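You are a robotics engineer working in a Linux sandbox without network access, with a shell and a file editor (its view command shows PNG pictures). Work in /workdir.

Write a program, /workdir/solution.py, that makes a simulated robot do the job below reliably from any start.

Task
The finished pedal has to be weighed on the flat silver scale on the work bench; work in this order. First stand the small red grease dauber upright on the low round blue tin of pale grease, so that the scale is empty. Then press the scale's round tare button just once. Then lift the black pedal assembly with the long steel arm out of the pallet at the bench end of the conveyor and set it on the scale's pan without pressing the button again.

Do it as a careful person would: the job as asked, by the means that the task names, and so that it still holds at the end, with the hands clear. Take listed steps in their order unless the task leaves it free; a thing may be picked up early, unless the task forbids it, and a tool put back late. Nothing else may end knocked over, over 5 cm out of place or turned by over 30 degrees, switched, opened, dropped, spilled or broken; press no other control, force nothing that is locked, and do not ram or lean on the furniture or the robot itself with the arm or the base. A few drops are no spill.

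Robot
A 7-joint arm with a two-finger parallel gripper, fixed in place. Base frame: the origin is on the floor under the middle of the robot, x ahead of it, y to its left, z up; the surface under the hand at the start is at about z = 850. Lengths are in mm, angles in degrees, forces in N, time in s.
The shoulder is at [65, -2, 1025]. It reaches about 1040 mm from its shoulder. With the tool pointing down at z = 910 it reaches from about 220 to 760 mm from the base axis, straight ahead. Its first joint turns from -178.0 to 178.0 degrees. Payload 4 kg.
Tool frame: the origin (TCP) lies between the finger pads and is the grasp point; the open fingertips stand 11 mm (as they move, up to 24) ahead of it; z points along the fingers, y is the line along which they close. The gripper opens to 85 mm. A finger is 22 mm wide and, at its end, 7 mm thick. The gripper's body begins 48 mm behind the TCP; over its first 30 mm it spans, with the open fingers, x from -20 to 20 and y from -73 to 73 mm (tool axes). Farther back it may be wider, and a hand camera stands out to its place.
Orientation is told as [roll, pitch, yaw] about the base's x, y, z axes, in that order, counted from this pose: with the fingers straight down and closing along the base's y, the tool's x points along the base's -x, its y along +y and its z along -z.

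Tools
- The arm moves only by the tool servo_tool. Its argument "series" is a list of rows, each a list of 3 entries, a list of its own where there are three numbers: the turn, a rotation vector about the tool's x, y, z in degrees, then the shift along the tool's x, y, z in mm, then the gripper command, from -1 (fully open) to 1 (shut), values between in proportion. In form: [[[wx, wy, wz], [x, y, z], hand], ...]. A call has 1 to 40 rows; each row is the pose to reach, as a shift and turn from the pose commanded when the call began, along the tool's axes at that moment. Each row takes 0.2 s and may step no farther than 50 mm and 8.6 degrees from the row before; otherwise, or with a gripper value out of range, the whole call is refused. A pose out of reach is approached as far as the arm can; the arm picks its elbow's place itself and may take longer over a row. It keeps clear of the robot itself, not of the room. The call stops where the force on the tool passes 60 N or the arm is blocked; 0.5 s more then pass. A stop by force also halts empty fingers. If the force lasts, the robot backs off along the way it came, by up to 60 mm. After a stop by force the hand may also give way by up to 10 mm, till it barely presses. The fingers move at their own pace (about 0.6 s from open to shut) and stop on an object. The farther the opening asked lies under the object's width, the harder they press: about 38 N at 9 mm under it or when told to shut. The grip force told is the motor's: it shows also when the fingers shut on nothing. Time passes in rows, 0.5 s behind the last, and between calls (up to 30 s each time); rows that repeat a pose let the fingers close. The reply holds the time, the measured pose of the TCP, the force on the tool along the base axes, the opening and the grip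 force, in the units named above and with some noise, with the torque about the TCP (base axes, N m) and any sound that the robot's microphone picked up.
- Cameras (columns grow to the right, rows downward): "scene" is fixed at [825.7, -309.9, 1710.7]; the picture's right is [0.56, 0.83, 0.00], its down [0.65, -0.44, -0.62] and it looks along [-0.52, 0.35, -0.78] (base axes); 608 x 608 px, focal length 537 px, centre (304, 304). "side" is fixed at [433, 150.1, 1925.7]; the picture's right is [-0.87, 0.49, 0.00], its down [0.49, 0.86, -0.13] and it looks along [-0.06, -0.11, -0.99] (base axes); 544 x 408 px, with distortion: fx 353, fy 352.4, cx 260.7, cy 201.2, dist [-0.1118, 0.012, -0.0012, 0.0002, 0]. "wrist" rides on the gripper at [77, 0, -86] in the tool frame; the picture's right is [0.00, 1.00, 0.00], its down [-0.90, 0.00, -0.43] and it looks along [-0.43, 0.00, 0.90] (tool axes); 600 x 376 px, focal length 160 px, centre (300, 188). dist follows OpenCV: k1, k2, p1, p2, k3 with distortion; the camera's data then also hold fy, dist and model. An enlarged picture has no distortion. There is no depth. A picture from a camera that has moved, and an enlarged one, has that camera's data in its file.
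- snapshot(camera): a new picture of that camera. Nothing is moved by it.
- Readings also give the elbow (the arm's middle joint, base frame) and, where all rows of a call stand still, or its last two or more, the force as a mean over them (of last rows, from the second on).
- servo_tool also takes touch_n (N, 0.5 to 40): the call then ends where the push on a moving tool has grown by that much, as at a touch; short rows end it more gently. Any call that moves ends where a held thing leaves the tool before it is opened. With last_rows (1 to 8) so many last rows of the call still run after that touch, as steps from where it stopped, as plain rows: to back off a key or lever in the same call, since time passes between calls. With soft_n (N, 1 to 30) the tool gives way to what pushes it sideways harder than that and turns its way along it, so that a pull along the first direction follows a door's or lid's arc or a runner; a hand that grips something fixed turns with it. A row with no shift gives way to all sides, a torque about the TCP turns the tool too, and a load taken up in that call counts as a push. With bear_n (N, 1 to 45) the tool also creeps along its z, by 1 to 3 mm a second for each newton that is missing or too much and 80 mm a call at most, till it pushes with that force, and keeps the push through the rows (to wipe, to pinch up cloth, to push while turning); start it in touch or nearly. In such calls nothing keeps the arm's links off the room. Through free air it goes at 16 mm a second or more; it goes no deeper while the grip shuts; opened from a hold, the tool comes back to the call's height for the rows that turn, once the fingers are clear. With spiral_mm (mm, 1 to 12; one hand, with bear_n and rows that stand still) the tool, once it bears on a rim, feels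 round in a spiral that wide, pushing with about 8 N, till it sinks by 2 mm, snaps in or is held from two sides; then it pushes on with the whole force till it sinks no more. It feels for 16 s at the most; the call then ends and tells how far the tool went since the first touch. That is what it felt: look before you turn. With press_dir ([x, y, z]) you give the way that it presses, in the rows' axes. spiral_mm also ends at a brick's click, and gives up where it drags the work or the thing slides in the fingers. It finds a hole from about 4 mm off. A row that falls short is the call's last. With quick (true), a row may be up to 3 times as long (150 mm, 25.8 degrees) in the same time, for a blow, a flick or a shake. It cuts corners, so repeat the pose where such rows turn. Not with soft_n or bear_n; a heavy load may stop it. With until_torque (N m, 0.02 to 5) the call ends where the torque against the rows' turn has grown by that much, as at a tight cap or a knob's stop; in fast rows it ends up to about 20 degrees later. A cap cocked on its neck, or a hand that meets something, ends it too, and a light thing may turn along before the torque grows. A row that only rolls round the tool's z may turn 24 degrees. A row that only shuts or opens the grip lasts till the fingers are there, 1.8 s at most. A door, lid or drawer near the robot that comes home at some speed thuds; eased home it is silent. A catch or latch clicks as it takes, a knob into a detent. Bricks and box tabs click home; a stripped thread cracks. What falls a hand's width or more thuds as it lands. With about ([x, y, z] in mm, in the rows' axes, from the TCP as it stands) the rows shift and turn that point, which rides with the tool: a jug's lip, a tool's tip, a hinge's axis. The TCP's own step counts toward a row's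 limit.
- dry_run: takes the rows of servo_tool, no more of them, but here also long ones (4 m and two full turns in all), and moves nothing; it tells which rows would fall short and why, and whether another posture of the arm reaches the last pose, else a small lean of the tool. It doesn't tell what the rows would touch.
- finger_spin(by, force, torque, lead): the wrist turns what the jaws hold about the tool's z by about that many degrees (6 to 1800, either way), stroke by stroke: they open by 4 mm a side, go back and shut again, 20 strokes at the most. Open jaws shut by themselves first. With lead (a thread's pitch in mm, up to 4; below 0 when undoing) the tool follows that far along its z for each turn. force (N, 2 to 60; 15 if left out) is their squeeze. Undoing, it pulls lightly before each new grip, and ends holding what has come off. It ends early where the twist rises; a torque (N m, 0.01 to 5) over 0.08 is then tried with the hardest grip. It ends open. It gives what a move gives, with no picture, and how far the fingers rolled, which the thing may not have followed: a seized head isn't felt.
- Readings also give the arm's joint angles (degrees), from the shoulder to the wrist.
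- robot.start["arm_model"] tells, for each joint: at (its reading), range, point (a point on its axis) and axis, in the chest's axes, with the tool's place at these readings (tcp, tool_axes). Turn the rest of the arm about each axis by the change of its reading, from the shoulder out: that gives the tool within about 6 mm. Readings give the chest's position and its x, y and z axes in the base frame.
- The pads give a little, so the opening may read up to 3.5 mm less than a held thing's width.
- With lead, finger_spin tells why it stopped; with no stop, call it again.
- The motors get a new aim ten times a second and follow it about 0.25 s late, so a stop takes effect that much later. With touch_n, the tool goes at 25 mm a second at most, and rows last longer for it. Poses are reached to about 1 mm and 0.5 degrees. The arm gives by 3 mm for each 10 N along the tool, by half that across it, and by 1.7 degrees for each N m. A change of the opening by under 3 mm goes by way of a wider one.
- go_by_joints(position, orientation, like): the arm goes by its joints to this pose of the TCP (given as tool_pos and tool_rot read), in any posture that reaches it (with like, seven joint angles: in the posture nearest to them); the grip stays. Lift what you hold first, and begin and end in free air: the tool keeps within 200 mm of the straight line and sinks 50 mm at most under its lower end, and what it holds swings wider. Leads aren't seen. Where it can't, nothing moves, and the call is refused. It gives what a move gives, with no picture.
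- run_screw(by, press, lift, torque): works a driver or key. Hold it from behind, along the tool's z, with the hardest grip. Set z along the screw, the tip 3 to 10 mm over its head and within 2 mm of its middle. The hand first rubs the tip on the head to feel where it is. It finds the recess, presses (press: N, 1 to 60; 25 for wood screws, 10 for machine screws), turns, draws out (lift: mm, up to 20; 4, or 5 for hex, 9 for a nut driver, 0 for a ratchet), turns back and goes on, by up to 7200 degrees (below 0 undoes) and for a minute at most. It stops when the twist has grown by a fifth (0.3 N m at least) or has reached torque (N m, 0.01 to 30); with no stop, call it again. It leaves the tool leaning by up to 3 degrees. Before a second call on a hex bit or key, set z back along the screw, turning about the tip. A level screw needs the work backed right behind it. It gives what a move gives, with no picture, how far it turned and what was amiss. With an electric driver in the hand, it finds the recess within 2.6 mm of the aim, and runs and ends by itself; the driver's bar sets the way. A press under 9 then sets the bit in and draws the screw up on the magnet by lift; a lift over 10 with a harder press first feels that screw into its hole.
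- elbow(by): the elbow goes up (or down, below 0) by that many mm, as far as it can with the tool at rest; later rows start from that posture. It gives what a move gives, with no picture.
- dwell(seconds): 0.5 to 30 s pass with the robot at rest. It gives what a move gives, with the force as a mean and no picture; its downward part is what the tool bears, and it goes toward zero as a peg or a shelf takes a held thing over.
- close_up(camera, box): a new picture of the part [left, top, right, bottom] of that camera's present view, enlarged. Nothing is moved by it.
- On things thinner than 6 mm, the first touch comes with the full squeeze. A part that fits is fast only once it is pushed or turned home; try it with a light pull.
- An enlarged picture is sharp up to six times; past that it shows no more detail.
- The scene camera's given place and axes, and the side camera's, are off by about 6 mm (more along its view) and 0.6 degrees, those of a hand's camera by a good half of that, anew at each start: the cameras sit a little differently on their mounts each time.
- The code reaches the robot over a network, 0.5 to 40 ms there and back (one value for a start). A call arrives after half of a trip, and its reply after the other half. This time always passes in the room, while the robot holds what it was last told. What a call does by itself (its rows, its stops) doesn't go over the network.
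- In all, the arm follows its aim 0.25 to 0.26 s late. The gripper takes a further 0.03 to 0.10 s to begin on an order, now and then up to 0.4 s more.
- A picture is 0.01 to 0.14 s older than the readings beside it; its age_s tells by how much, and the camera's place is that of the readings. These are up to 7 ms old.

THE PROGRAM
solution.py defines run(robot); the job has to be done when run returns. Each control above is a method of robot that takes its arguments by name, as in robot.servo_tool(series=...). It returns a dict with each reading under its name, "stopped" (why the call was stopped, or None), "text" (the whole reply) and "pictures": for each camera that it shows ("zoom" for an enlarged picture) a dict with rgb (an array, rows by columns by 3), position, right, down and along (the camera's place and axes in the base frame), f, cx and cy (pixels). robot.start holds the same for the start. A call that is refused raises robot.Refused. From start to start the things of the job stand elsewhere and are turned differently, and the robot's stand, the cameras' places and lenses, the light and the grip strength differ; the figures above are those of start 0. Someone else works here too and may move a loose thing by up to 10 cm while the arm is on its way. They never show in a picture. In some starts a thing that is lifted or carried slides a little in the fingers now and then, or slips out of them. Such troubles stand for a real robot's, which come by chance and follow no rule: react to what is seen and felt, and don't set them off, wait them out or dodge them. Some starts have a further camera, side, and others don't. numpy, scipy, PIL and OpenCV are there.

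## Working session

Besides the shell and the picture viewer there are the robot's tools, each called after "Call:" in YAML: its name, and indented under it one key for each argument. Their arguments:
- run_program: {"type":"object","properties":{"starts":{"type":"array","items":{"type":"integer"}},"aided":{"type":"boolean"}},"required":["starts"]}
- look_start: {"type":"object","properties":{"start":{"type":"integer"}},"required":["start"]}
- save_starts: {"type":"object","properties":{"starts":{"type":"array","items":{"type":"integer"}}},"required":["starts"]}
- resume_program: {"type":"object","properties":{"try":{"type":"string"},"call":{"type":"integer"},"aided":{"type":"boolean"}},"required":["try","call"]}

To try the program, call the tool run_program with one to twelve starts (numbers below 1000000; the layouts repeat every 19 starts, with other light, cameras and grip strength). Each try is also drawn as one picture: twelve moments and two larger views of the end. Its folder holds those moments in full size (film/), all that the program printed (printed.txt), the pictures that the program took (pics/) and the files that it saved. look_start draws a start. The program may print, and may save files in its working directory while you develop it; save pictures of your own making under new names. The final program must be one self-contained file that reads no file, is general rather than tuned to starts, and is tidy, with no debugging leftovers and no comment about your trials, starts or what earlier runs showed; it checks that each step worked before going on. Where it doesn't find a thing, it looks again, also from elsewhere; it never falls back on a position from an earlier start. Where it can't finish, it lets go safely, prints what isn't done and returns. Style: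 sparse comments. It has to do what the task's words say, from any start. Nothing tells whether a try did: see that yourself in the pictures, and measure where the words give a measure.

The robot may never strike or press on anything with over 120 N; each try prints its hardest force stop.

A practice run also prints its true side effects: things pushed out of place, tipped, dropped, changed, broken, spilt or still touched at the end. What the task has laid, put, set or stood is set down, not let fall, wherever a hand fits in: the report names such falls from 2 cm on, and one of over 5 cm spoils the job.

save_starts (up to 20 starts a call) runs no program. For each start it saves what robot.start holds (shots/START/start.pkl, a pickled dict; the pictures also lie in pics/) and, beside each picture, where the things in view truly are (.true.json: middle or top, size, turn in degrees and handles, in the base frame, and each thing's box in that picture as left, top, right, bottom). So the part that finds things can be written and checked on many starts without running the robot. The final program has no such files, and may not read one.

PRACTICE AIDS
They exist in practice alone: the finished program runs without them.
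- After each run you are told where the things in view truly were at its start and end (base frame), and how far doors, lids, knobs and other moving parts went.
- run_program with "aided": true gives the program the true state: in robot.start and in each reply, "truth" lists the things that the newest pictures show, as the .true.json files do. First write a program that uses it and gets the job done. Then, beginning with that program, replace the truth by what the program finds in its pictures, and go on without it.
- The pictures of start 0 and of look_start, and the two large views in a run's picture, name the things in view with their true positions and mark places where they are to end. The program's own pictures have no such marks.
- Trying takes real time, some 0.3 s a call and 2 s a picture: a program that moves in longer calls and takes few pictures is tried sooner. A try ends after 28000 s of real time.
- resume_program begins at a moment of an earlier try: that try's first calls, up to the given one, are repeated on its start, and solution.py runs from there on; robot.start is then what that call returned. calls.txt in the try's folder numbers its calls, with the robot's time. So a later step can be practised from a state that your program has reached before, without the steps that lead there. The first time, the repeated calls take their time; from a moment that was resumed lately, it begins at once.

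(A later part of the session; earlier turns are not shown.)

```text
near 23.4 [342.9 636.4 915.3] [-0.15, 0.29, -0.41] [0.0, 0.0, 0.0] 0.0 18.7 []
press 28.3 [342.4 636.  893.8] [0.2, 0.8, 1.9] [-0.04, -0.03, -0.01] 0.0 13.0 ['heard: click', 'stopped in row 22: the force on the tool changed by as much as was ask']
up 29.9 [341.4 636.6 992.9] [0.3, -0.6, 0.3] [0.04, 0.02, 0.0] 0.0 19.1 []
up 31.6 [ 273.5  509.9 1101.5] [-0.5, 0.1, 0.3] [0.02, 0.01, 0.02] 0.0 19.1 []
over 35.9 [ 518.9  -83.2 1120. ] [0.4, 0.0, 0.5] [0.03, 0.0, -0.01] 70.6 0.0 []
over 37.3 [ 519.1  -57.7 1045.1] [0.36, 0.4, -0.61] [0.02, 0.0, 0.01] 24.0 0.1 []
down 39.8 [ 519.2  -50.1 1017.9] [-0.8, 0.2, 1.2] [0.01, -0.02, 0.02] 24.0 0.0 ['stopped in row 10: the force on the tool changed by as much as was ask']
shut 41.3 [ 518.   -51.6 1017.9] [-2.19, 0.52, 0.71] [0.1, 0.08, -0.03] 11.8 22.4 []
lift 42.9 [ 517.8  -50.7 1018.7] [-0.3, 0.05, -13.99] [-0.12, -0.02, 0.04] 11.8 23.1 []
lift 44.4 [ 517.7  -51.3 1029.9] [-1.3, 1.16, -13.76] [0.1, 0.07, -0.03] 11.8 22.5 []
lift 45.9 [ 518.2  -50.8 1035.2] [-0.49, 0.01, -13.97] [-0.08, -0.09, 0.04] 11.8 23.2 []
lift 47.7 [ 518.2  -51.4 1043.7] [0.0, 0.26, -13.78] [-0.01, -0.14, -0.02] 11.8 23.0 []
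   moved pedal assembly [525. -98. 955.] [ 527. -102.  985.] 7 179.0 at pedal_held 47.7 tcp [ 518.2  -51.4 1043.7]
lift 49.4 [ 518.8  -49.9 1121.9] [0.6, -0.4, 0.2] [-0.01, 0.02, 0.01] 0.0 18.9 ['stopped in row 6: the held thing left the tool; the commanded pose is ']
   moved pedal assembly [ 527. -102.  985.] [ 563. -117.  968.] 7 -169.0 at pedal_high 49.4 tcp [ 518.8  -49.9 1121.9]
LOST

start 3: the program ran to its end; ended at 66 s after 52 calls; force stops 0; side effects: none; picture: runs/010_start3/film.png
truly, at the start (base frame, mm): grease dauber middle [411.0, 421.0, 903.0], turned -84.0 degrees; grease tin middle [291.0, 532.0, 862.0], turned 126.0 degrees; parts scale tare button middle [395.0, 482.0, 869.0], slid to -0.0 (shut 0.0, open 2.0); pedal assembly middle [575.0, -148.0, 955.0], turned 180.0 degrees; parts scale pan top [450.0, 378.0, 868.0], turned 180.0 degrees; pedal arm middle [522.0, -16.0, 992.0], turned to -0.0 degrees (shut 0.0, open 13.0); black block middle [507.0, 47.0, 918.0], turned 180.0 degrees; parts scale middle [450.0, 396.0, 859.0], turned 180.0 degrees
truly, at the end (base frame, mm): grease dauber middle [292.0, 532.0, 909.0], turned -68.0 degrees; grease tin middle [291.0, 532.0, 862.0], turned 126.0 degrees; parts scale tare button middle [395.0, 482.0, 869.0], slid to -0.0 (shut 0.0, open 2.0); pedal assembly middle [448.0, 363.0, 926.0], turned 180.0 degrees; parts scale pan top [450.0, 378.0, 868.0], turned -180.0 degrees; pedal arm middle [396.0, 496.0, 963.0], turned to -0.0 degrees (shut 0.0, open 13.0); parts scale middle [450.0, 396.0, 859.0], turned -180.0 degrees; black block middle [507.0, 47.0, 918.0], turned -180.0 degrees; cap screw middle [115.0, 491.0, 859.0], turned -12.0 degrees; parts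 bin middle [80.0, 490.0, 885.0], turned -180.0 degrees; cap screw middle [92.0, 529.0, 859.0], turned -70.0 degrees; cap screw middle [97.0, 553.0, 859.0], turned -82.0 degrees; cap screw middle [81.0, 514.0, 859.0], turned 112.0 degrees; cap screw middle [69.0, 471.0, 859.0], turned 98.0 degrees
truly, parts that move: parts scale tare button slides from 0 (shut) to 2 (open) mm: -0 at the start, -0 to 1.6 on the way, -0 at the end; pedal arm turns from 0 (shut) to 13 (open) degrees: -0 at the start, -0 to -0 on the way, -0 at the end; line direction switch turns from -40 (shut) to 40 (open) degrees: -40 at the start, -40 to -40 on the way, -40 at the end
 []
near 22.2 [396.  482.7 916.5] [0.15, 0.11, -0.2] [-0.03, -0.03, 0.0] 0.0 21.9 []
press 27.0 [394.7 482.1 892.7] [-0.3, 0.2, 1.4] [-0.03, 0.01, 0.01] 0.0 23.0 ['heard: click', 'stopped in row 21: the force on the tool changed by as much as was ask']
up 28.5 [395.6 481.8 992.6] [0.0, -0.1, -0.6] [0.0, -0.01, -0.01] 0.0 21.8 []
up 30.1 [ 316.9  385.  1099.1] [-0.7, -0.2, 0.3] [0.04, -0.01, -0.03] 0.0 21.8 []
over 34.2 [ 567.2 -133.2 1117.9] [-0.4, 0.2, 0.3] [0.0, 0.02, 0.02] 70.1 0.0 []
over 35.6 [ 568.4 -110.  1043.6] [-0.03, 0.13, -0.68] [0.01, 0.0, -0.02] 23.9 0.1 []
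down 38.3 [ 568.5 -100.5 1017.8] [-0.4, 0.7, 1.3] [0.0, 0.01, -0.02] 23.9 0.2 ['stopped in row 10: the force on the tool changed by as much as was ask']
shut 39.8 [ 568.1 -100.8 1017.6] [-0.34, -0.05, 0.37] [0.01, 0.05, 0.05] 11.9 32.6 []
lift 41.3 [ 568.5 -100.3 1018.5] [-0.09, 0.0, -13.14] [-0.07, -0.04, 0.04] 11.9 32.4 []
lift 42.9 [ 568.1 -100.9 1028.5] [-0.88, 0.73, -14.31] [0.07, 0.02, -0.05] 11.9 32.1 []
lift 44.5 [ 568.4 -101.  1034.8] [-0.07, 0.31, -14.16] [-0.12, -0.18, -0.05] 11.9 32.9 []
lift 47.0 [ 568.2 -101.4 1043. ] [0.11, 0.07, -14.62] [-0.08, -0.2, -0.03] 11.9 32.9 []
   moved pedal assembly [ 575. -148.  955.] [ 576. -149.  981.] 2 179.0 at pedal_held 47.0 tcp [ 568.2 -101.4 1043. ]
lift 49.6 [ 568.4 -101.4 1147.7] [-0.35, 0.07, -13.97] [-0.07, -0.14, 0.02] 11.9 32.8 []
   moved pedal assembly [ 576. -149.  981.] [ 576. -149. 1085.] 3 179.0 at pedal_high 49.6 tcp [ 568.4 -101.4 1147.7]
carry 54.6 [ 443.4  353.  1099.7] [0.16, 0.59, -14.44] [-0.04, -0.13, 0.0] 12.6 32.7 []
   moved pedal assembly [ 576. -149. 1085.] [ 452.  301. 1042.] 8 179.0 at pedal_over 54.6 tcp [ 443.4  353.  1099.7]
carry 56.8 [ 443.4  411.4 1010. ] [0.22, 0.27, -14.59] [-0.03, -0.12, 0.0] 12.6 32.7 []
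   moved pedal assembly [ 452.  301. 1042.] [453. 359. 953.] 9 179.0 at pedal_over 56.8 tcp [ 443.4  411.4 1010. ]
lower 58.6 [443.4 410.8 990.1] [-0.62, -2.78, 5.37] [-0.02, 0.1, -0.07] 12.0 32.8 []
   moved pedal assembly [453. 359. 953.] [450. 364. 926.] 0 180.0 at pedal_low 58.6 tcp [443.4 410.8 990.1]
touch 60.3 [442.4 410.3 990. ] [1.2, -0.5, -11.2] [0.0, -0.16, -0.01] 12.0 32.3 ['stopped in row 6: the force on the tool changed by as much as was aske']
open 62.4 [441.9 410.6 989.2] [0.16, -0.24, -0.7] [0.01, -0.01, -0.03] 25.6 0.1 []
up 64.3 [ 443.5  392.6 1056. ] [0.1, 0.6, -0.4] [0.03, 0.01, 0.0] 25.6 0.1 []
open 65.6 [ 443.5  392.7 1055.6] [-0.05, -0.22, 0.08] [0.01, 0.01, -0.01] 85.3 0.1 []

start 5: the program ran to its end; ended at 47 s after 38 calls; force stops 0; side effects: none; picture: runs/010_start5/film.png
truly, at the start (base frame, mm): grease dauber middle [449.0, 460.0, 903.0], turned 21.0 degrees; grease tin middle [321.0, 285.0, 862.0], turned 141.0 degrees; parts scale tare button middle [445.0, 593.0, 869.0], slid to -0.0 (shut 0.0, open 2.0); pedal assembly middle [625.0, -198.0, 955.0], turned 180.0 degrees; parts scale pan top [500.0, 489.0, 868.0], turned 180.0 degrees; black block middle [557.0, -3.0, 918.0], turned 180.0 degrees; pedal arm middle [572.0, -66.0, 992.0], turned to -0.0 degrees (shut 0.0, open 13.0)
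truly, at the end (base frame, mm): grease dauber middle [322.0, 285.0, 909.0], turned 19.0 degrees; grease tin middle [321.0, 285.0, 862.0], turned 141.0 degrees; parts scale tare button middle [445.0, 593.0, 869.0], slid to -0.0 (shut 0.0, open 2.0); pedal assembly middle [625.0, -198.0, 955.0], turned -180.0 degrees; parts scale pan top [500.0, 489.0, 868.0], turned 180.0 degrees; pedal arm middle [572.0, -66.0, 992.0], turned to -0.0 degrees (shut 0.0, open 13.0); fixture pallet middle [635.0, -100.0, 921.0], turned 180.0 degrees; black block middle [557.0, -3.0, 918.0], turned 180.0 degrees
truly, parts that move: parts scale tare button slides from 0 (shut) to 2 (open) mm: -0 at the start, -0 to 1.4 on the way, -0 at the end; pedal arm turns from 0 (shut) to 13 (open) degrees: -0 at the start, -0 to -0 on the way, -0 at the end; line direction switch turns from -40 (shut) to 40 (open) degrees: -40 at the start, -40 to -40 on the way, -40 at the end
rvey 2.7 [ 361.   397.9 1127.9] [0.2, -0.9, -0.4] [0.03, 0.01, -0.03] 85.1 0.1 []
hover 4.4 [ 449.5  459.6 1025.8] [0.4, -0.3, 0.5] [-0.01, 0.0, 0.0] 70.1 0.1 []
near 5.8 [448.1 458.2 974.9] [-0.1, 0.1, 0.4] [-0.01, 0.01, -0.03] 70.4 0.0 []
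down 7.4 [447.3 459.1 922.1] [0.4, 0.1, -0.2] [0.01, 0.04, -0.01] 70.4 0.1 []
shut 9.1 [447.3 459.  921.8] [-0.1, 0.14, -0.18] [0.01, -0.01, 0.02] 22.0 22.1 []
lift 10.7 [448.3 459.8 952.2] [0.4, -0.05, -0.17] [-0.01, 0.01, 0.02] 22.0 22.1 []
   moved grease dauber [449. 460. 903.] [450. 460. 933.] 0 21.0 at dauber_held 10.7 tcp [448.3 459.8 952.2]
go 13.4 [321.3 283.3 952.8] [-0.47, -0.3, -0.04] [0.02, -0.01, -0.04] 22.0 22.4 []
   moved grease dauber [450. 460. 933.] [323. 284. 934.] 0 19.0 at tin_held 13.4 tcp [321.3 283.3 952.8]
touch 17.0 [320.  284.1 927.9] [0.0, -0.8, 0.6] [-0.01, 0.02, 0.0] 22.0 22.0 ['stopped in row 15: the force on the tool changed by as much as was ask']
   moved grease dauber [323. 284. 934.] [322. 285. 909.] 0 19.0 at set 17.0 tcp [320.  284.1 927.9]
open 18.4 [320.  284.1 927.9] [0.06, 0.27, 0.09] [-0.02, 0.0, -0.01] 60.6 0.1 []
up 19.7 [321.1 284.7 997.3] [-0.6, 0.4, -0.5] [0.0, 0.03, 0.01] 60.6 0.0 []
hover 22.5 [ 446.1  596.  1003.9] [-0.4, 0.0, 0.5] [0.0, -0.01, -0.01] 60.6 0.0 []
near 24.1 [441.4 592.3 915.9] [0.17, 0.08, -0.89] [-0.02, -0.02, -0.01] 0.0 16.1 []
press 28.9 [441.1 591.6 893.9] [0.4, 0.3, 1.2] [-0.01, 0.0, 0.0] 0.0 11.9 ['heard: click', 'stopped in row 21: the force on the tool changed by as much as was ask']
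up 30.4 [441.2 592.7 995.1] [0.0, 0.1, -0.2] [-0.01, 0.0, 0.05] 0.0 15.8 []
up 32.2 [ 350.3  474.5 1100.7] [0.2, 0.2, -0.4] [-0.01, -0.05, 0.01] 0.0 16.3 []
over 36.6 [ 613.6 -178.8 1119.2] [1.0, -0.1, -0.2] [-0.03, 0.02, -0.03] 70.1 0.1 ['out of reach, approached as far as the arm can: row 18 (row 18: joint ']
over 38.1 [ 616.8 -160.5 1045. ] [0.4, 0.03, -1.17] [-0.01, -0.01, 0.01] 23.9 0.0 []
down 40.7 [ 619.4 -151.  1017.8] [0.3, 0.7, 0.4] [0.01, -0.02, 0.01] 23.9 0.0 ['stopped in row 10: the force on the tool changed by as much as was ask']
shut 42.4 [ 618.  -151.4 1017.9] [-2.62, -0.08, 1.09] [0.02, 0.17, 0.03] 12.1 21.3 []
lift 44.0 [ 618.6 -150.8 1018. ] [-1.74, -1.24, -10.53] [-0.11, 0.01, 0.07] 12.1 21.6 []
lift 45.5 [ 618.7 -149.4 1020.7] [-2.94, -0.61, -17.9] [-0.03, 0.01, 0.08] 12.1 21.6 []
lift 46.8 [ 621.6 -149.6 1044.5] [-0.43, -0.14, 1.95] [0.03, 0.02, 0.0] 0.0 17.3 ['stopped in row 4: the held thing left the tool; the commanded pose is ']
JAM/LOST

start 6: the program ran to its end; ended at 72 s after 56 calls; force stops 0; side effects: none; picture: runs/010_start6/film.png
truly, at the start (base frame, mm): grease dauber middle [560.0, 490.0, 903.0], turned -26.0 degrees; grease tin middle [321.0, 481.0, 862.0], turned -88.0 degrees; parts scale tare button middle [520.0, 516.0, 869.0], slid to -0.0 (shut 0.0, open 2.0); pedal assembly middle [575.0, -148.0, 955.0], turned 180.0 degrees; parts scale pan top [575.0, 412.0, 868.0], turned 180.0 degrees; parts bin middle [80.0, 490.0, 885.0], turned 180.0 degrees; cap screw middle [115.0, 491.0, 859.0], turned -12.0 degrees; cap screw middle [69.0, 471.0, 859.0], turned 98.0 degrees; cap screw middle [82.0, 514.0, 859.0], turned 112.0 degrees; cap screw middle [93.0, 529.0, 859.0], turned -70.0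 degrees; cap screw middle [98.0, 553.0, 859.0], turned -82.0 degrees; cap screw middle [46.0, 533.0, 859.0], turned 4.0 degrees; ram switch middle [-170.0, 500.0, 947.0], turned to -40.0 degrees (shut -40.0, open 40.0)
truly, at the end (base frame, mm): grease dauber middle [321.0, 482.0, 909.0], turned -14.0 degrees; grease tin middle [321.0, 481.0, 862.0], turned -88.0 degrees; parts scale tare button middle [520.0, 516.0, 869.0], slid to -0.0 (shut 0.0, open 2.0); pedal assembly middle [574.0, 398.0, 926.0], turned -180.0 degrees; parts scale pan top [575.0, 412.0, 868.0], turned 180.0 degrees; pedal arm middle [521.0, 530.0, 963.0], turned to -0.0 degrees (shut 0.0, open 13.0); parts scale middle [575.0, 430.0, 859.0], turned 180.0 degrees; black block middle [507.0, 47.0, 918.0], turned 180.0 degrees
truly, parts that move: parts scale tare button slides from 0 (shut) to 2 (open) mm: -0 at the start, -0 to 1.4 on the way, -0 at the end; ram switch turns from -40 (shut) to 40 (open) degrees: -40 at the start, -40 to -40 on the way, -40 at the end; pedal arm turns from 0 (shut) to 13 (open) degrees: -0 at the start, -0 to -0 on the way, -0 at the end
5.4 [516.9 517.1 915.1] [-0.09, -0.17, -0.47] [-0.04, 0.02, -0.02] 0.1 27.9 []
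press 30.2 [517.1 515.5 893.7] [-0.5, -0.2, 2.6] [0.01, -0.01, 0.02] 0.1 25.1 ['heard: click', 'stopped in row 21: the force on the tool changed by as much as was ask']
up 31.9 [517.7 516.9 991.5] [0.9, -0.7, -0.6] [-0.04, 0.03, -0.02] 0.1 28.1 []
up 34.2 [ 413.6  413.  1098.6] [0.8, 0.4, 0.0] [0.0, 0.01, 0.0] 0.1 28.2 []
over 37.9 [ 570.6 -132.4 1117.6] [1.2, 0.4, -0.5] [-0.01, 0.03, 0.03] 70.5 0.0 []
over 40.0 [ 568.6 -108.3 1043.3] [0.06, -0.08, -0.52] [0.02, 0.02, -0.02] 24.1 0.2 []
down 42.5 [ 568.5 -101.4 1017.9] [-1.0, -0.8, -0.7] [-0.01, 0.05, 0.0] 24.1 0.1 ['stopped in row 10: the force on the tool changed by as much as was ask']
shut 44.0 [ 568.  -101.6 1017.9] [-1.88, -0.46, 0.47] [-0.06, -0.05, -0.09] 12.0 35.5 []
lift 45.5 [ 568.5 -100.5 1018.6] [-0.96, -2.07, -13.02] [-0.17, -0.04, 0.04] 12.0 36.0 []
lift 47.2 [ 568.8 -100.1 1024.4] [-1.84, 1.2, -14.25] [0.1, 0.04, 0.02] 12.0 36.0 []
lift 48.7 [ 568.7 -100.3 1028.9] [-1.48, 1.23, -15.09] [0.09, -0.06, 0.02] 12.0 35.1 []
lift 51.2 [ 569.4 -100.5 1042.9] [-0.05, 0.11, -14.37] [-0.08, -0.18, 0.01] 12.0 35.8 []
   moved pedal assembly [ 575. -148.  955.] [ 577. -148.  981.] 3 180.0 at pedal_held 51.2 tcp [ 569.4 -100.5 1042.9]
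lift 53.7 [ 569.2  -99.8 1147.2] [0.03, 0.08, -14.21] [-0.05, -0.15, 0.01] 12.0 35.7 []
   moved pedal assembly [ 577. -148.  981.] [ 578. -149. 1087.] 5 180.0 at pedal_high 53.7 tcp [ 569.2  -99.8 1147.2]
carry 59.6 [ 567.8  385.9 1100.5] [-0.05, 0.06, -14.68] [0.01, -0.14, -0.01] 12.7 35.2 []
   moved pedal assembly [ 578. -149. 1087.] [ 578.  332. 1048.] 14 -180.0 at pedal_over 59.6 tcp [ 567.8  385.9 1100.5]
carry 62.5 [ 568.3  445.9 1010.1] [-0.1, 0.02, -14.45] [-0.02, -0.12, 0.01] 12.0 35.9 []
   moved pedal assembly [ 578.  332. 1048.] [577. 392. 957.] 14 -180.0 at pedal_over 62.5 tcp [ 568.3  445.9 1010.1]
lower 64.2 [568.6 444.9 990.2] [0.76, -2.2, 2.7] [0.01, 0.04, 0.11] 12.0 35.7 []
   moved pedal assembly [577. 392. 957.] [576. 399. 926.] 0 -180.0 at pedal_low 64.2 tcp [568.6 444.9 990.2]
touch 66.0 [567.3 444.4 990.5] [0.4, 0.5, -8.7] [-0.07, -0.01, 0.01] 12.0 35.9 ['stopped in row 6: the force on the tool changed by as much as was aske']
open 68.9 [567.3 444.6 989.4] [-0.11, -0.24, -1.12] [0.03, -0.06, -0.02] 25.6 0.0 []
up 70.8 [ 569.5  426.7 1054.9] [0.0, -0.5, 0.7] [-0.02, 0.03, 0.02] 25.6 0.2 []
open 72.2 [ 569.6  426.7 1054.5] [-0.08, -0.06, 0.11] [0.01, 0.0, 0.02] 85.3 0.0 []

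start 7: the program ran to its end; ended at 73 s after 52 calls; force stops 0; side effects: none; picture: runs/010_start7/film.png
truly, at the start (base frame, mm): grease dauber middle [414.0, 588.0, 903.0], turned 113.0 degrees; grease tin middle [201.0, 360.0, 862.0], turned -91.0 degrees; parts scale tare button middle [395.0, 626.0, 869.0], slid to -0.0 (shut 0.0, open 2.0); pedal assembly middle [575.0, -148.0, 955.0], turned 180.0 degrees; parts scale pan top [450.0, 522.0, 868.0], turned 180.0 degrees; line direction switch middle [-75.0, 500.0, 947.0], turned to -40.0 degrees (shut -40.0, open 40.0); parts bin middle [80.0, 490.0, 885.0], turned 180.0 degrees; cap screw middle [69.0, 471.0, 859.0], turned 98.0 degrees; cap screw middle [115.0, 491.0, 859.0], turned -12.0 degrees; cap screw middle [82.0, 514.0, 859.0], turned 112.0 degrees; cap screw middle [93.0, 529.0, 859.0], turned -70.0 degrees; cap screw middle [46.0, 533.0, 859.0], turned 4.0 degrees; cap screw middle [98.0, 553.0, 859.0], turned -82.0 degrees; far belt button middle [-75.0, 585.0, 943.0], slid to -0.0 (shut 0.0, open 4.0); line start button middle [-75.0, 675.0, 943.0], slid to -0.0 (shut 0.0, open 4.0); pivot bush middle [116.0, 678.0, 864.0], turned 139.0 degrees
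truly, at the end (base frame, mm): grease dauber middle [202.0, 360.0, 909.0], turned 122.0 degrees; grease tin middle [201.0, 360.0, 862.0], turned -91.0 degrees; parts scale tare button middle [395.0, 626.0, 869.0], slid to -0.0 (shut 0.0, open 2.0); pedal assembly middle [449.0, 509.0, 926.0], turned 180.0 degrees; parts scale pan top [450.0, 522.0, 868.0], turned 180.0 degrees; pedal arm middle [397.0, 641.0, 963.0], turned to -0.0 degrees (shut 0.0, open 13.0); parts scale middle [450.0, 540.0, 859.0], turned 180.0 degrees; cap screw middle [98.0, 553.0, 859.0], turned -82.0 degrees; pivot bush middle [116.0, 678.0, 864.0], turned 139.0 degrees; parts bin middle [80.0, 490.0, 885.0], turned 180.0 degrees; cap screw middle [82.0, 514.0, 859.0], turned 112.0 degrees; cap screw middle [69.0, 471.0, 859.0], turned 98.0 degrees; parts bin middle [80.0, 690.0, 885.0], turned 180.0 degrees; pivot bush middle [108.0, 748.0, 863.0], turned 180.0 degrees; pivot bush middle [92.0, 722.0, 863.0], turned -140.0 degrees; cap screw middle [46.0, 533.0, 859.0], turned 4.0 degrees
truly, parts that move: parts scale tare button slides from 0 (shut) to 2 (open) mm: -0 at the start, -0 to 1.4 on the way, -0 at the end; line direction switch turns from -40 (shut) to 40 (open) degrees: -40 at the start, -40 to -40 on the way, -40 at the end; far belt button slides from 0 (shut) to 4 (open) mm: -0 at the start, -0 to -0 on the way, -0 at the end; line start button slides from 0 (shut) to 4 (open) mm: -0 at the start, -0 to -0 on the way, -0 at the end; pedal arm turns from 0 (shut) to 13 (open) degrees: -0 at the start, -0 to -0 on the way, -0 at the end
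[393.1 623.9 914.6] [-0.14, 0.07, -0.26] [0.02, -0.01, 0.02] 0.0 25.9 []
press 30.1 [390.8 623.8 893.7] [-0.2, -0.7, 1.7] [-0.02, -0.01, 0.02] 0.0 31.9 ['heard: click', 'stopped in row 21: the force on the tool changed by as much as was ask']
up 31.7 [390.  623.3 991.6] [-0.1, -0.6, -0.1] [-0.01, 0.05, 0.01] 0.0 25.9 []
up 33.3 [ 312.6  497.7 1096.6] [1.1, -0.6, 0.7] [0.04, -0.04, 0.04] 0.0 25.9 []
over 37.7 [ 567.3 -134.  1119.7] [-0.6, -0.1, -0.2] [-0.03, -0.01, -0.02] 70.3 0.2 []
over 39.1 [ 568.3 -107.3 1041.7] [0.11, -0.13, -0.71] [0.03, 0.0, -0.01] 24.5 0.0 []
down 41.6 [ 568.   -99.9 1017.7] [0.0, -0.9, -0.3] [-0.03, 0.0, -0.01] 24.5 0.1 ['stopped in row 10: the force on the tool changed by as much as was ask']
shut 43.2 [ 568.  -102.  1017.6] [-1.12, -1.55, 0.44] [0.02, -0.13, -0.01] 11.8 41.7 []
lift 44.7 [ 568.5 -101.5 1017.9] [-0.77, -2.61, -11.73] [-0.2, -0.18, 0.07] 11.8 41.8 []
lift 46.5 [ 568.3 -100.6 1024.3] [-2.15, 0.6, -15.32] [0.0, 0.04, 0.01] 11.8 41.9 []
lift 48.7 [ 568.1 -101.4 1036.3] [-0.23, 0.27, -14.14] [-0.09, -0.16, -0.03] 11.8 41.8 []
lift 50.5 [ 569.  -101.2 1043.3] [-0.01, -0.26, -14.61] [-0.11, -0.15, 0.03] 11.8 41.8 []
   moved pedal assembly [ 575. -148.  955.] [ 576. -148.  982.] 2 180.0 at pedal_held 50.5 tcp [ 569.  -101.2 1043.3]
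lift 53.1 [ 567.9 -100.2 1147. ] [0.08, 0.11, -14.22] [-0.1, -0.16, 0.0] 11.8 41.8 []
   moved pedal assembly [ 576. -148.  982.] [ 576. -147. 1085.] 3 180.0 at pedal_high 53.1 tcp [ 567.9 -100.2 1147. ]
carry 60.0 [ 442.3  495.1 1102.4] [-0.04, 0.12, -14.61] [-0.07, -0.15, -0.04] 11.8 41.8 []
   moved pedal assembly [ 576. -147. 1085.] [ 451.  446. 1043.] 6 180.0 at pedal_over 60.0 tcp [ 442.3  495.1 1102.4]
carry 63.0 [ 443.6  557.  1009.8] [-0.01, 0.43, -14.64] [-0.02, -0.15, -0.03] 11.8 42.0 []
   moved pedal assembly [ 451.  446. 1043.] [452. 507. 951.] 6 180.0 at pedal_over 63.0 tcp [ 443.6  557.  1009.8]
lower 64.8 [443.7 555.5 989.4] [1.91, -1.07, 2.36] [0.04, 0.07, -0.01] 11.8 42.0 []
   moved pedal assembly [452. 507. 951.] [450. 510. 926.] 0 180.0 at pedal_low 64.8 tcp [443.7 555.5 989.4]
touch 66.8 [443.1 555.1 989.4] [1.3, -0.2, -6.4] [-0.07, 0.07, 0.0] 11.8 42.2 ['stopped in row 7: the force on the tool changed by as much as was aske']
open 69.4 [442.8 555.  989.1] [-0.04, 0.07, -0.11] [-0.02, -0.06, -0.01] 25.6 0.1 []
up 71.5 [ 444.4  536.9 1055.3] [0.1, 0.9, 0.1] [-0.01, 0.0, 0.01] 25.6 0.1 []
open 72.8 [ 444.4  537.  1055.1] [0.0, -0.11, -0.1] [0.02, -0.04, -0.04] 85.1 0.0 []

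start 8: the program ran to its end; ended at 67 s after 52 calls; force stops 0; side effects: none; picture: runs/010_start8/film.png
truly, at the start (base frame, mm): grease dauber middle [408.0, 311.0, 903.0], turned 150.0 degrees; grease tin middle [231.0, 446.0, 862.0], turned -19.0 degrees; parts scale tare button middle [395.0, 456.0, 869.0], slid to -0.0 (shut 0.0, open 2.0); pedal assembly middle [575.0, -148.0, 955.0], turned 180.0 degrees; parts scale pan top [450.0, 352.0, 868.0], turned 180.0 degrees; pedal arm middle [522.0, -16.0, 992.0], turned to -0.0 degrees (shut 0.0, open 13.0); black block middle [507.0, 47.0, 918.0], turned 180.0 degrees; parts scale middle [450.0, 370.0, 859.0], turned 180.0 degrees; fixture pallet middle [585.0, -50.0, 921.0], turned 180.0 degrees
truly, at the end (base frame, mm): grease dauber middle [231.0, 446.0, 909.0], turned 176.0 degrees; grease tin middle [231.0, 446.0, 862.0], turned -19.0 degrees; parts scale tare button middle [395.0, 456.0, 869.0], slid to -0.0 (shut 0.0, open 2.0); pedal assembly middle [449.0, 338.0, 926.0], turned 180.0 degrees; parts scale pan top [450.0, 352.0, 868.0], turned 180.0 degrees; pedal arm middle [396.0, 471.0, 963.0], turned to -0.0 degrees (shut 0.0, open 13.0); parts scale middle [450.0, 370.0, 859.0], turned 180.0 degrees; black block middle [507.0, 47.0, 918.0], turned 180.0 degrees; cap screw middle [115.0, 491.0, 859.0], turned -12.0 degrees; parts bin middle [80.0, 490.0, 885.0], turned 180.0 degrees; cap screw middle [93.0, 529.0, 859.0], turned -70.0 degrees; cap screw middle [98.0, 553.0, 859.0], turned -82.0 degrees; cap screw middle [69.0, 471.0, 859.0], turned 98.0 degrees; cap screw middle [82.0, 514.0, 859.0], turned 112.0 degrees
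truly, parts that move: parts scale tare button slides from 0 (shut) to 2 (open) mm: -0 at the start, -0 to 1.6 on the way, -0 at the end; pedal arm turns from 0 (shut) to 13 (open) degrees: -0 at the start, -0 to -0 on the way, -0 at the end; line direction switch turns from -40 (shut) to 40 (open) degrees: -40 at the start, -40 to -40 on the way, -40 at the end
]
near 23.2 [395.1 456.7 915.3] [-0.04, 0.19, -0.74] [-0.01, -0.03, 0.03] 0.0 26.4 []
press 28.1 [394.7 456.4 892.7] [0.3, 0.1, 2.6] [0.0, -0.01, 0.0] 0.0 23.0 ['heard: click', 'stopped in row 22: the force on the tool changed by as much as was ask']
up 29.6 [394.9 455.5 992.5] [-0.4, -0.5, 0.5] [-0.01, 0.02, -0.03] 0.0 26.3 []
up 31.1 [ 316.   364.4 1099.9] [-0.6, -0.1, -0.6] [0.01, 0.01, -0.01] 0.0 27.0 []
over 35.1 [ 568.2 -133.5 1119.4] [0.3, 0.1, 0.6] [0.02, -0.01, 0.0] 70.5 0.0 []
over 36.5 [ 568.2 -108.7 1043.6] [0.09, 0.2, -0.76] [0.0, -0.01, 0.01] 24.0 0.1 []
down 39.0 [ 568.6 -101.4 1017.8] [0.0, 0.2, 0.2] [0.0, -0.03, -0.04] 24.0 0.1 ['stopped in row 10: the force on the tool changed by as much as was ask']
shut 40.6 [ 568.2 -101.4 1017.6] [-0.23, -0.2, 0.49] [-0.04, -0.06, -0.01] 12.2 32.5 []
lift 42.1 [ 568.2 -101.5 1018. ] [2.95, -0.27, -9.06] [-0.03, -0.23, 0.08] 12.2 33.0 []
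lift 43.6 [ 567.8 -101.4 1024. ] [-2.1, 0.11, -14.9] [-0.09, 0.13, 0.08] 12.2 33.1 []
lift 45.1 [ 567.4 -101.5 1035.2] [-0.11, -0.03, -13.15] [-0.09, -0.04, 0.0] 12.2 32.5 []
lift 47.6 [ 568.3 -100.8 1043.8] [0.13, 0.0, -14.36] [-0.11, -0.16, 0.02] 12.2 33.0 []
   moved pedal assembly [ 575. -148.  955.] [ 576. -148.  982.] 2 180.0 at pedal_held 47.6 tcp [ 568.3 -100.8 1043.8]
lift 50.2 [ 568.9 -101.4 1147.3] [-0.21, -0.11, -13.74] [-0.08, -0.15, -0.03] 12.2 33.1 []
   moved pedal assembly [ 576. -148.  982.] [ 577. -150. 1086.] 4 179.0 at pedal_high 50.2 tcp [ 568.9 -101.4 1147.3]
carry 55.0 [ 443.4  325.2 1099.1] [0.24, 0.73, -14.64] [0.0, -0.13, -0.01] 12.2 33.0 []
   moved pedal assembly [ 577. -150. 1086.] [ 453.  271. 1047.] 15 180.0 at pedal_over 55.0 tcp [ 443.4  325.2 1099.1]
carry 57.2 [ 443.2  385.5 1009.8] [0.03, 0.51, -14.89] [0.04, -0.12, -0.01] 12.2 33.1 []
   moved pedal assembly [ 453.  271. 1047.] [453. 331. 958.] 15 -180.0 at pedal_over 57.2 tcp [ 443.2  385.5 1009.8]
lower 59.0 [443.1 386.3 990.4] [-0.56, -1.73, 7.6] [-0.11, 0.12, 0.12] 11.8 32.9 []
   moved pedal assembly [453. 331. 958.] [450. 340. 926.] 0 -180.0 at pedal_low 59.0 tcp [443.1 386.3 990.4]
touch 60.6 [442.6 385.2 990.3] [-0.2, -1.5, -9.4] [-0.02, -0.02, 0.02] 11.8 32.9 ['stopped in row 6: the force on the tool changed by as much as was aske']
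open 63.5 [442.7 385.  990.2] [-0.02, 0.1, -1.13] [-0.02, 0.01, -0.01] 25.6 0.1 []
up 65.5 [ 444.8  367.2 1056.9] [0.0, -0.9, 0.3] [0.01, 0.01, 0.02] 25.6 0.1 []
open 66.8 [ 444.5  367.1 1056.9] [0.16, -0.03, 0.02] [0.0, 0.02, 0.03] 85.2 0.0 []

start 9: the program ran to its end; ended at 53 s after 44 calls; force stops 0; side effects: none; picture: runs/010_start9/film.png
truly, at the start (base frame, mm): grease dauber middle [443.0, 435.0, 903.0], turned 17.0 degrees; grease tin middle [235.0, 675.0, 862.0], turned -144.0 degrees; parts scale tare button middle [395.0, 577.0, 869.0], slid to -0.0 (shut 0.0, open 2.0); pedal assembly middle [575.0, -148.0, 955.0], turned 180.0 degrees; parts scale pan top [450.0, 473.0, 868.0], turned 180.0 degrees; pedal arm middle [522.0, -16.0, 992.0], turned to -0.0 degrees (shut 0.0, open 13.0); black block middle [507.0, 47.0, 918.0], turned 180.0 degrees; fixture pallet middle [585.0, -50.0, 921.0], turned 180.0 degrees
truly, at the end (base frame, mm): grease dauber middle [235.0, 676.0, 909.0], turned 40.0 degrees; grease tin middle [235.0, 675.0, 862.0], turned -144.0 degrees; parts scale tare button middle [395.0, 577.0, 869.0], slid to -0.0 (shut 0.0, open 2.0); pedal assembly middle [575.0, -148.0, 955.0], turned 180.0 degrees; parts scale pan top [450.0, 473.0, 868.0], turned 180.0 degrees; pedal arm middle [522.0, -16.0, 992.0], turned to -0.0 degrees (shut 0.0, open 13.0); fixture pallet middle [585.0, -50.0, 921.0], turned 180.0 degrees; black block middle [507.0, 47.0, 918.0], turned 180.0 degrees
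truly, parts that move: parts scale tare button slides from 0 (shut) to 2 (open) mm: -0 at the start, -0 to 1.6 on the way, -0 at the end; pedal arm turns from 0 (shut) to 13 (open) degrees: -0 at the start, -0 to -0 on the way, -0 at the end; line direction switch turns from -40 (shut) to 40 (open) degrees: -40 at the start, -40 to -40 on the way, -40 at the end
 [-0.01, 0.0, -0.02] 70.2 0.1 []
   moved grease dauber [485. 510. 903.] [490. 519. 903.] 0 16.0 at dauber_far 10.8 tcp [ 462.2  501.8 1022.2]
hover 11.7 [ 467.4  510.9 1022.5] [-0.1, -0.5, -0.1] [0.02, -0.01, -0.01] 70.2 0.0 []
near 13.1 [478.1 515.6 973.7] [0.3, -0.2, -0.4] [0.0, 0.03, -0.01] 70.2 0.1 []
down 14.6 [489.6 519.2 922.7] [0.8, 0.1, 0.5] [-0.02, 0.01, 0.0] 70.0 0.0 []
shut 16.4 [489.5 519.1 923.4] [0.04, -0.2, -0.08] [0.03, 0.04, 0.01] 21.8 21.1 []
lift 18.1 [489.9 519.4 953.4] [-0.43, -0.09, -0.09] [0.0, 0.0, -0.03] 21.8 21.0 []
   moved grease dauber [490. 519. 903.] [490. 520. 933.] 0 16.0 at dauber_held 18.1 tcp [489.9 519.4 953.4]
go 21.4 [234.1 675.  953.5] [-0.37, 0.12, -0.26] [-0.01, 0.02, -0.01] 21.8 20.5 []
   moved grease dauber [490. 520. 933.] [234. 675. 933.] 0 41.0 at tin_held 21.4 tcp [234.1 675.  953.5]
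touch 24.9 [234.7 675.4 929.4] [0.1, -0.3, -0.1] [-0.02, -0.03, -0.02] 21.8 20.7 ['stopped in row 15: the force on the tool changed by as much as was ask']
   moved grease dauber [234. 675. 933.] [235. 676. 909.] 0 40.0 at set 24.9 tcp [234.7 675.4 929.4]
open 26.4 [234.7 675.4 929.5] [-0.04, 0.27, 0.09] [-0.01, -0.01, 0.04] 60.9 0.0 []
up 27.8 [222.5 663.2 997.4] [0.6, -0.1, 0.1] [-0.01, 0.03, -0.02] 60.9 0.1 []
hover 29.7 [394.6 578.1 999.7] [0.8, 0.6, -1.3] [0.01, -0.03, 0.02] 60.9 0.0 []
near 31.2 [394.2 577.5 915.8] [-0.29, -0.17, -0.6] [0.0, -0.02, 0.01] 0.2 17.5 []
press 36.1 [394.7 577.6 892.6] [0.3, 0.1, 2.6] [0.01, 0.03, 0.03] 0.2 11.4 ['heard: click', 'stopped in row 22: the force on the tool changed by as much as was ask']
up 37.6 [394.8 577.1 991.9] [0.2, 0.3, -0.2] [-0.02, 0.03, 0.04] 0.2 17.0 []
up 39.3 [ 315.2  461.4 1100.1] [-0.4, 0.7, -0.3] [-0.01, -0.02, 0.01] 0.2 16.9 []
over 43.5 [ 569.5 -133.1 1118.1] [-0.1, 0.0, -0.1] [0.01, -0.02, 0.01] 70.1 0.0 []
over 44.8 [ 569.5 -108.7 1044.2] [-0.06, 0.19, -0.86] [0.02, -0.01, 0.0] 23.9 0.1 []
down 47.3 [ 568.5 -100.2 1017.6] [0.0, 0.5, 0.0] [0.03, 0.01, -0.01] 23.9 0.1 ['stopped in row 10: the force on the tool changed by as much as was ask']
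shut 48.9 [ 568.2 -101.2 1017.5] [-1.09, -0.04, 0.11] [0.02, 0.14, 0.07] 12.2 20.8 []
lift 50.4 [ 568.1 -100.7 1018.4] [-0.29, -0.69, -12.88] [-0.07, -0.06, -0.01] 12.2 20.2 []
lift 51.9 [ 567.6  -99.9 1022.3] [-1.97, 0.63, -17.51] [0.06, 0.01, 0.03] 12.2 20.7 []
lift 53.1 [ 569.7 -101.6 1043.8] [-0.18, 0.52, 5.23] [0.03, 0.04, 0.01] 0.0 16.9 ['stopped in row 4: the held thing left the tool; the commanded pose is ']
JAM/LOST

start 10: the program ran to its end; ended at 58 s after 43 calls; force stops 0; side effects: pedal was dropped, not set down; pedal assembly was let fall 13 cm into its place; picture: runs/010_start10/film.png
truly, at the start (base frame, mm): grease dauber middle [573.0, 475.0, 903.0], turned -116.0 degrees; grease tin middle [223.0, 485.0, 862.0], turned 101.0 degrees; parts scale tare button middle [563.0, 516.0, 869.0], slid to -0.0 (shut 0.0, open 2.0); pedal assembly middle [575.0, -148.0, 955.0], turned 180.0 degrees; parts scale pan top [618.0, 412.0, 868.0], turned 180.0 degrees; parts bin middle [80.0, 490.0, 885.0], turned -180.0 degrees; cap screw middle [115.0, 491.0, 859.0], turned -12.0 degrees; cap screw middle [69.0, 471.0, 859.0], turned 98.0 degrees; cap screw middle [81.0, 514.0, 859.0], turned 112.0 degrees; line direction switch middle [-75.0, 500.0, 947.0], turned to -40.0 degrees (shut -40.0, open 40.0); cap screw middle [92.0, 529.0, 859.0], turned -70.0 degrees; cap screw middle [97.0, 553.0, 859.0], turned -82.0 degrees; cap screw middle [46.0, 533.0, 859.0], turned 4.0 degrees
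truly, at the end (base frame, mm): grease dauber middle [223.0, 485.0, 909.0], turned -87.0 degrees; grease tin middle [223.0, 485.0, 862.0], turned 101.0 degrees; parts scale tare button middle [563.0, 516.0, 869.0], slid to -0.0 (shut 0.0, open 2.0); pedal assembly middle [597.0, -152.0, 968.0], turned -177.0 degrees; parts scale pan top [618.0, 412.0, 868.0], turned 180.0 degrees; pedal arm middle [532.0, -23.0, 995.0], turned to -0.0 degrees (shut 0.0, open 13.0); black block middle [508.0, 47.0, 918.0], turned 180.0 degrees; fixture pallet middle [586.0, -50.0, 921.0], turned 180.0 degrees
truly, parts that move: parts scale tare button slides from 0 (shut) to 2 (open) mm: -0 at the start, -0 to 1.4 on the way, -0 at the end; line direction switch turns from -40 (shut) to 40 (open) degrees: -40 at the start, -40 to -40 on the way, -40 at the end; far belt button slides from 0 (shut) to 4 (open) mm: -0 at the start, -0 to -0 on the way, -0 at the end; ram switch turns from -40 (shut) to 40 (open) degrees: -40 at the start, -40 to -40 on the way, -40 at the end; pedal arm turns from 0 (shut) to 13 (open) degrees: -0 at the start, -0 to -0 on the way, -0 at the end
 at dauber_held 11.8 tcp [572.3 474.8 952.6]
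go 15.8 [222.7 484.3 953. ] [-0.21, 0.01, -0.55] [0.03, 0.0, -0.03] 21.4 30.1 []
   moved grease dauber [573. 475. 932.] [223. 485. 933.] 0 -87.0 at tin_held 15.8 tcp [222.7 484.3 953. ]
touch 19.1 [222.3 484.9 929.3] [-0.5, -0.3, 0.2] [-0.02, 0.0, -0.02] 21.4 29.5 ['stopped in row 14: the force on the tool changed by as much as was ask']
   moved grease dauber [223. 485. 933.] [223. 486. 909.] 0 -87.0 at set 19.1 tcp [222.3 484.9 929.3]
open 20.6 [222.3 484.9 929.4] [0.19, -0.16, 0.12] [-0.01, 0.0, 0.01] 60.6 0.1 []
up 22.0 [210.  473.4 997.6] [0.3, 0.0, -0.2] [-0.02, -0.02, -0.01] 60.6 0.1 []
hover 24.7 [562.9 515.2 999.2] [0.5, 0.3, -0.7] [-0.01, -0.01, -0.02] 60.6 0.1 []
near 26.2 [556.8 515.5 914.9] [-0.12, -0.12, -0.3] [0.01, -0.03, -0.02] 0.0 23.8 []
press 30.9 [558.3 514.5 894. ] [1.0, -0.2, 1.7] [0.03, 0.01, 0.01] 0.0 19.9 ['heard: click', 'stopped in row 21: the force on the tool changed by as much as was ask']
up 32.4 [559.  514.9 992.5] [0.2, 0.8, -1.7] [-0.01, 0.0, -0.03] 0.0 24.5 []
up 34.0 [ 448.3  410.8 1099.1] [-0.3, -0.2, -1.0] [0.03, 0.01, 0.0] 0.0 24.1 []
over 37.8 [ 566.9 -133.9 1119.1] [0.9, 0.2, -1.0] [-0.01, -0.01, 0.01] 70.6 0.2 []
over 39.2 [ 567.6 -109.9 1044.5] [0.01, 0.21, -1.01] [0.04, 0.0, -0.01] 24.5 0.1 []
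down 41.7 [ 569.2 -100.9 1018. ] [0.0, 0.3, -0.1] [0.0, 0.01, -0.01] 24.5 0.1 ['stopped in row 10: the force on the tool changed by as much as was ask']
shut 43.2 [ 567.9 -101.9 1017.6] [-2.49, 0.0, 0.21] [0.01, -0.05, -0.05] 12.0 29.5 []
lift 44.8 [ 568.2 -101.2 1019.5] [-1.24, 0.29, -14.76] [-0.04, 0.05, 0.04] 12.0 29.9 []
lift 46.3 [ 568.3 -100.5 1023.9] [-1.42, 0.53, -14.64] [-0.11, -0.03, 0.04] 12.0 29.4 []
lift 47.8 [ 568.9 -100.5 1030.2] [-1.85, 0.67, -15.02] [-0.04, 0.01, 0.01] 12.0 29.8 []
lift 49.5 [ 568.5 -101.2 1043.5] [0.17, 0.49, -12.85] [0.02, -0.09, -0.04] 12.0 29.6 []
   moved pedal assembly [ 575. -148.  955.] [ 577. -151.  985.] 7 179.0 at pedal_held 49.5 tcp [ 568.5 -101.2 1043.5]
lift 52.8 [ 569.9 -101.8 1147.3] [-0.1, -0.2, -14.23] [0.08, -0.13, 0.03] 12.4 30.0 []
   moved pedal assembly [ 577. -151.  985.] [ 581. -159. 1102.] 23 -179.0 at pedal_high 52.8 tcp [ 569.9 -101.8 1147.3]
carry 57.5 [ 575.9  -21.4 1151.9] [0.2, 2.1, -0.5] [-0.16, 0.04, 0.01] 0.1 21.6 ['stopped in row 5: the held thing left the tool; the commanded pose is ']
   moved pedal assembly [ 581. -159. 1102.] [ 597. -152.  968.] 9 -177.0 at pedal_over 57.5 tcp [ 575.9  -21.4 1151.9]
LOST

start 14: the program ran to its end; ended at 72 s after 56 calls; force stops 0; side effects: none; picture: runs/010_start14/film.png
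truly, at the start (base frame, mm): grease dauber middle [354.0, 619.0, 903.0], turned -42.0 degrees; grease tin middle [171.0, 470.0, 862.0], turned 72.0 degrees; parts scale tare button middle [345.0, 717.0, 869.0], slid to -0.0 (shut 0.0, open 2.0); pedal assembly middle [525.0, -98.0, 955.0], turned 180.0 degrees; parts scale pan top [400.0, 613.0, 868.0], turned 180.0 degrees; parts bin middle [30.0, 540.0, 885.0], turned 180.0 degrees; line direction switch middle [-125.0, 550.0, 947.0], turned to -40.0 degrees (shut -40.0, open 40.0); cap screw middle [19.0, 521.0, 859.0], turned 98.0 degrees; cap screw middle [65.0, 541.0, 859.0], turned -12.0 degrees; cap screw middle [32.0, 564.0, 859.0], turned 112.0 degrees; cap screw middle [43.0, 579.0, 859.0], turned -70.0 degrees; cap screw middle [-4.0, 583.0, 859.0], turned 4.0 degrees; cap screw middle [48.0, 603.0, 859.0], turned -82.0 degrees; far belt button middle [-125.0, 635.0, 943.0], slid to -0.0 (shut 0.0, open 4.0); ram switch middle [-220.0, 550.0, 947.0], turned to -40.0 degrees (shut -40.0, open 40.0); near belt button middle [-220.0, 635.0, 943.0], slid to -0.0 (shut 0.0, open 4.0)
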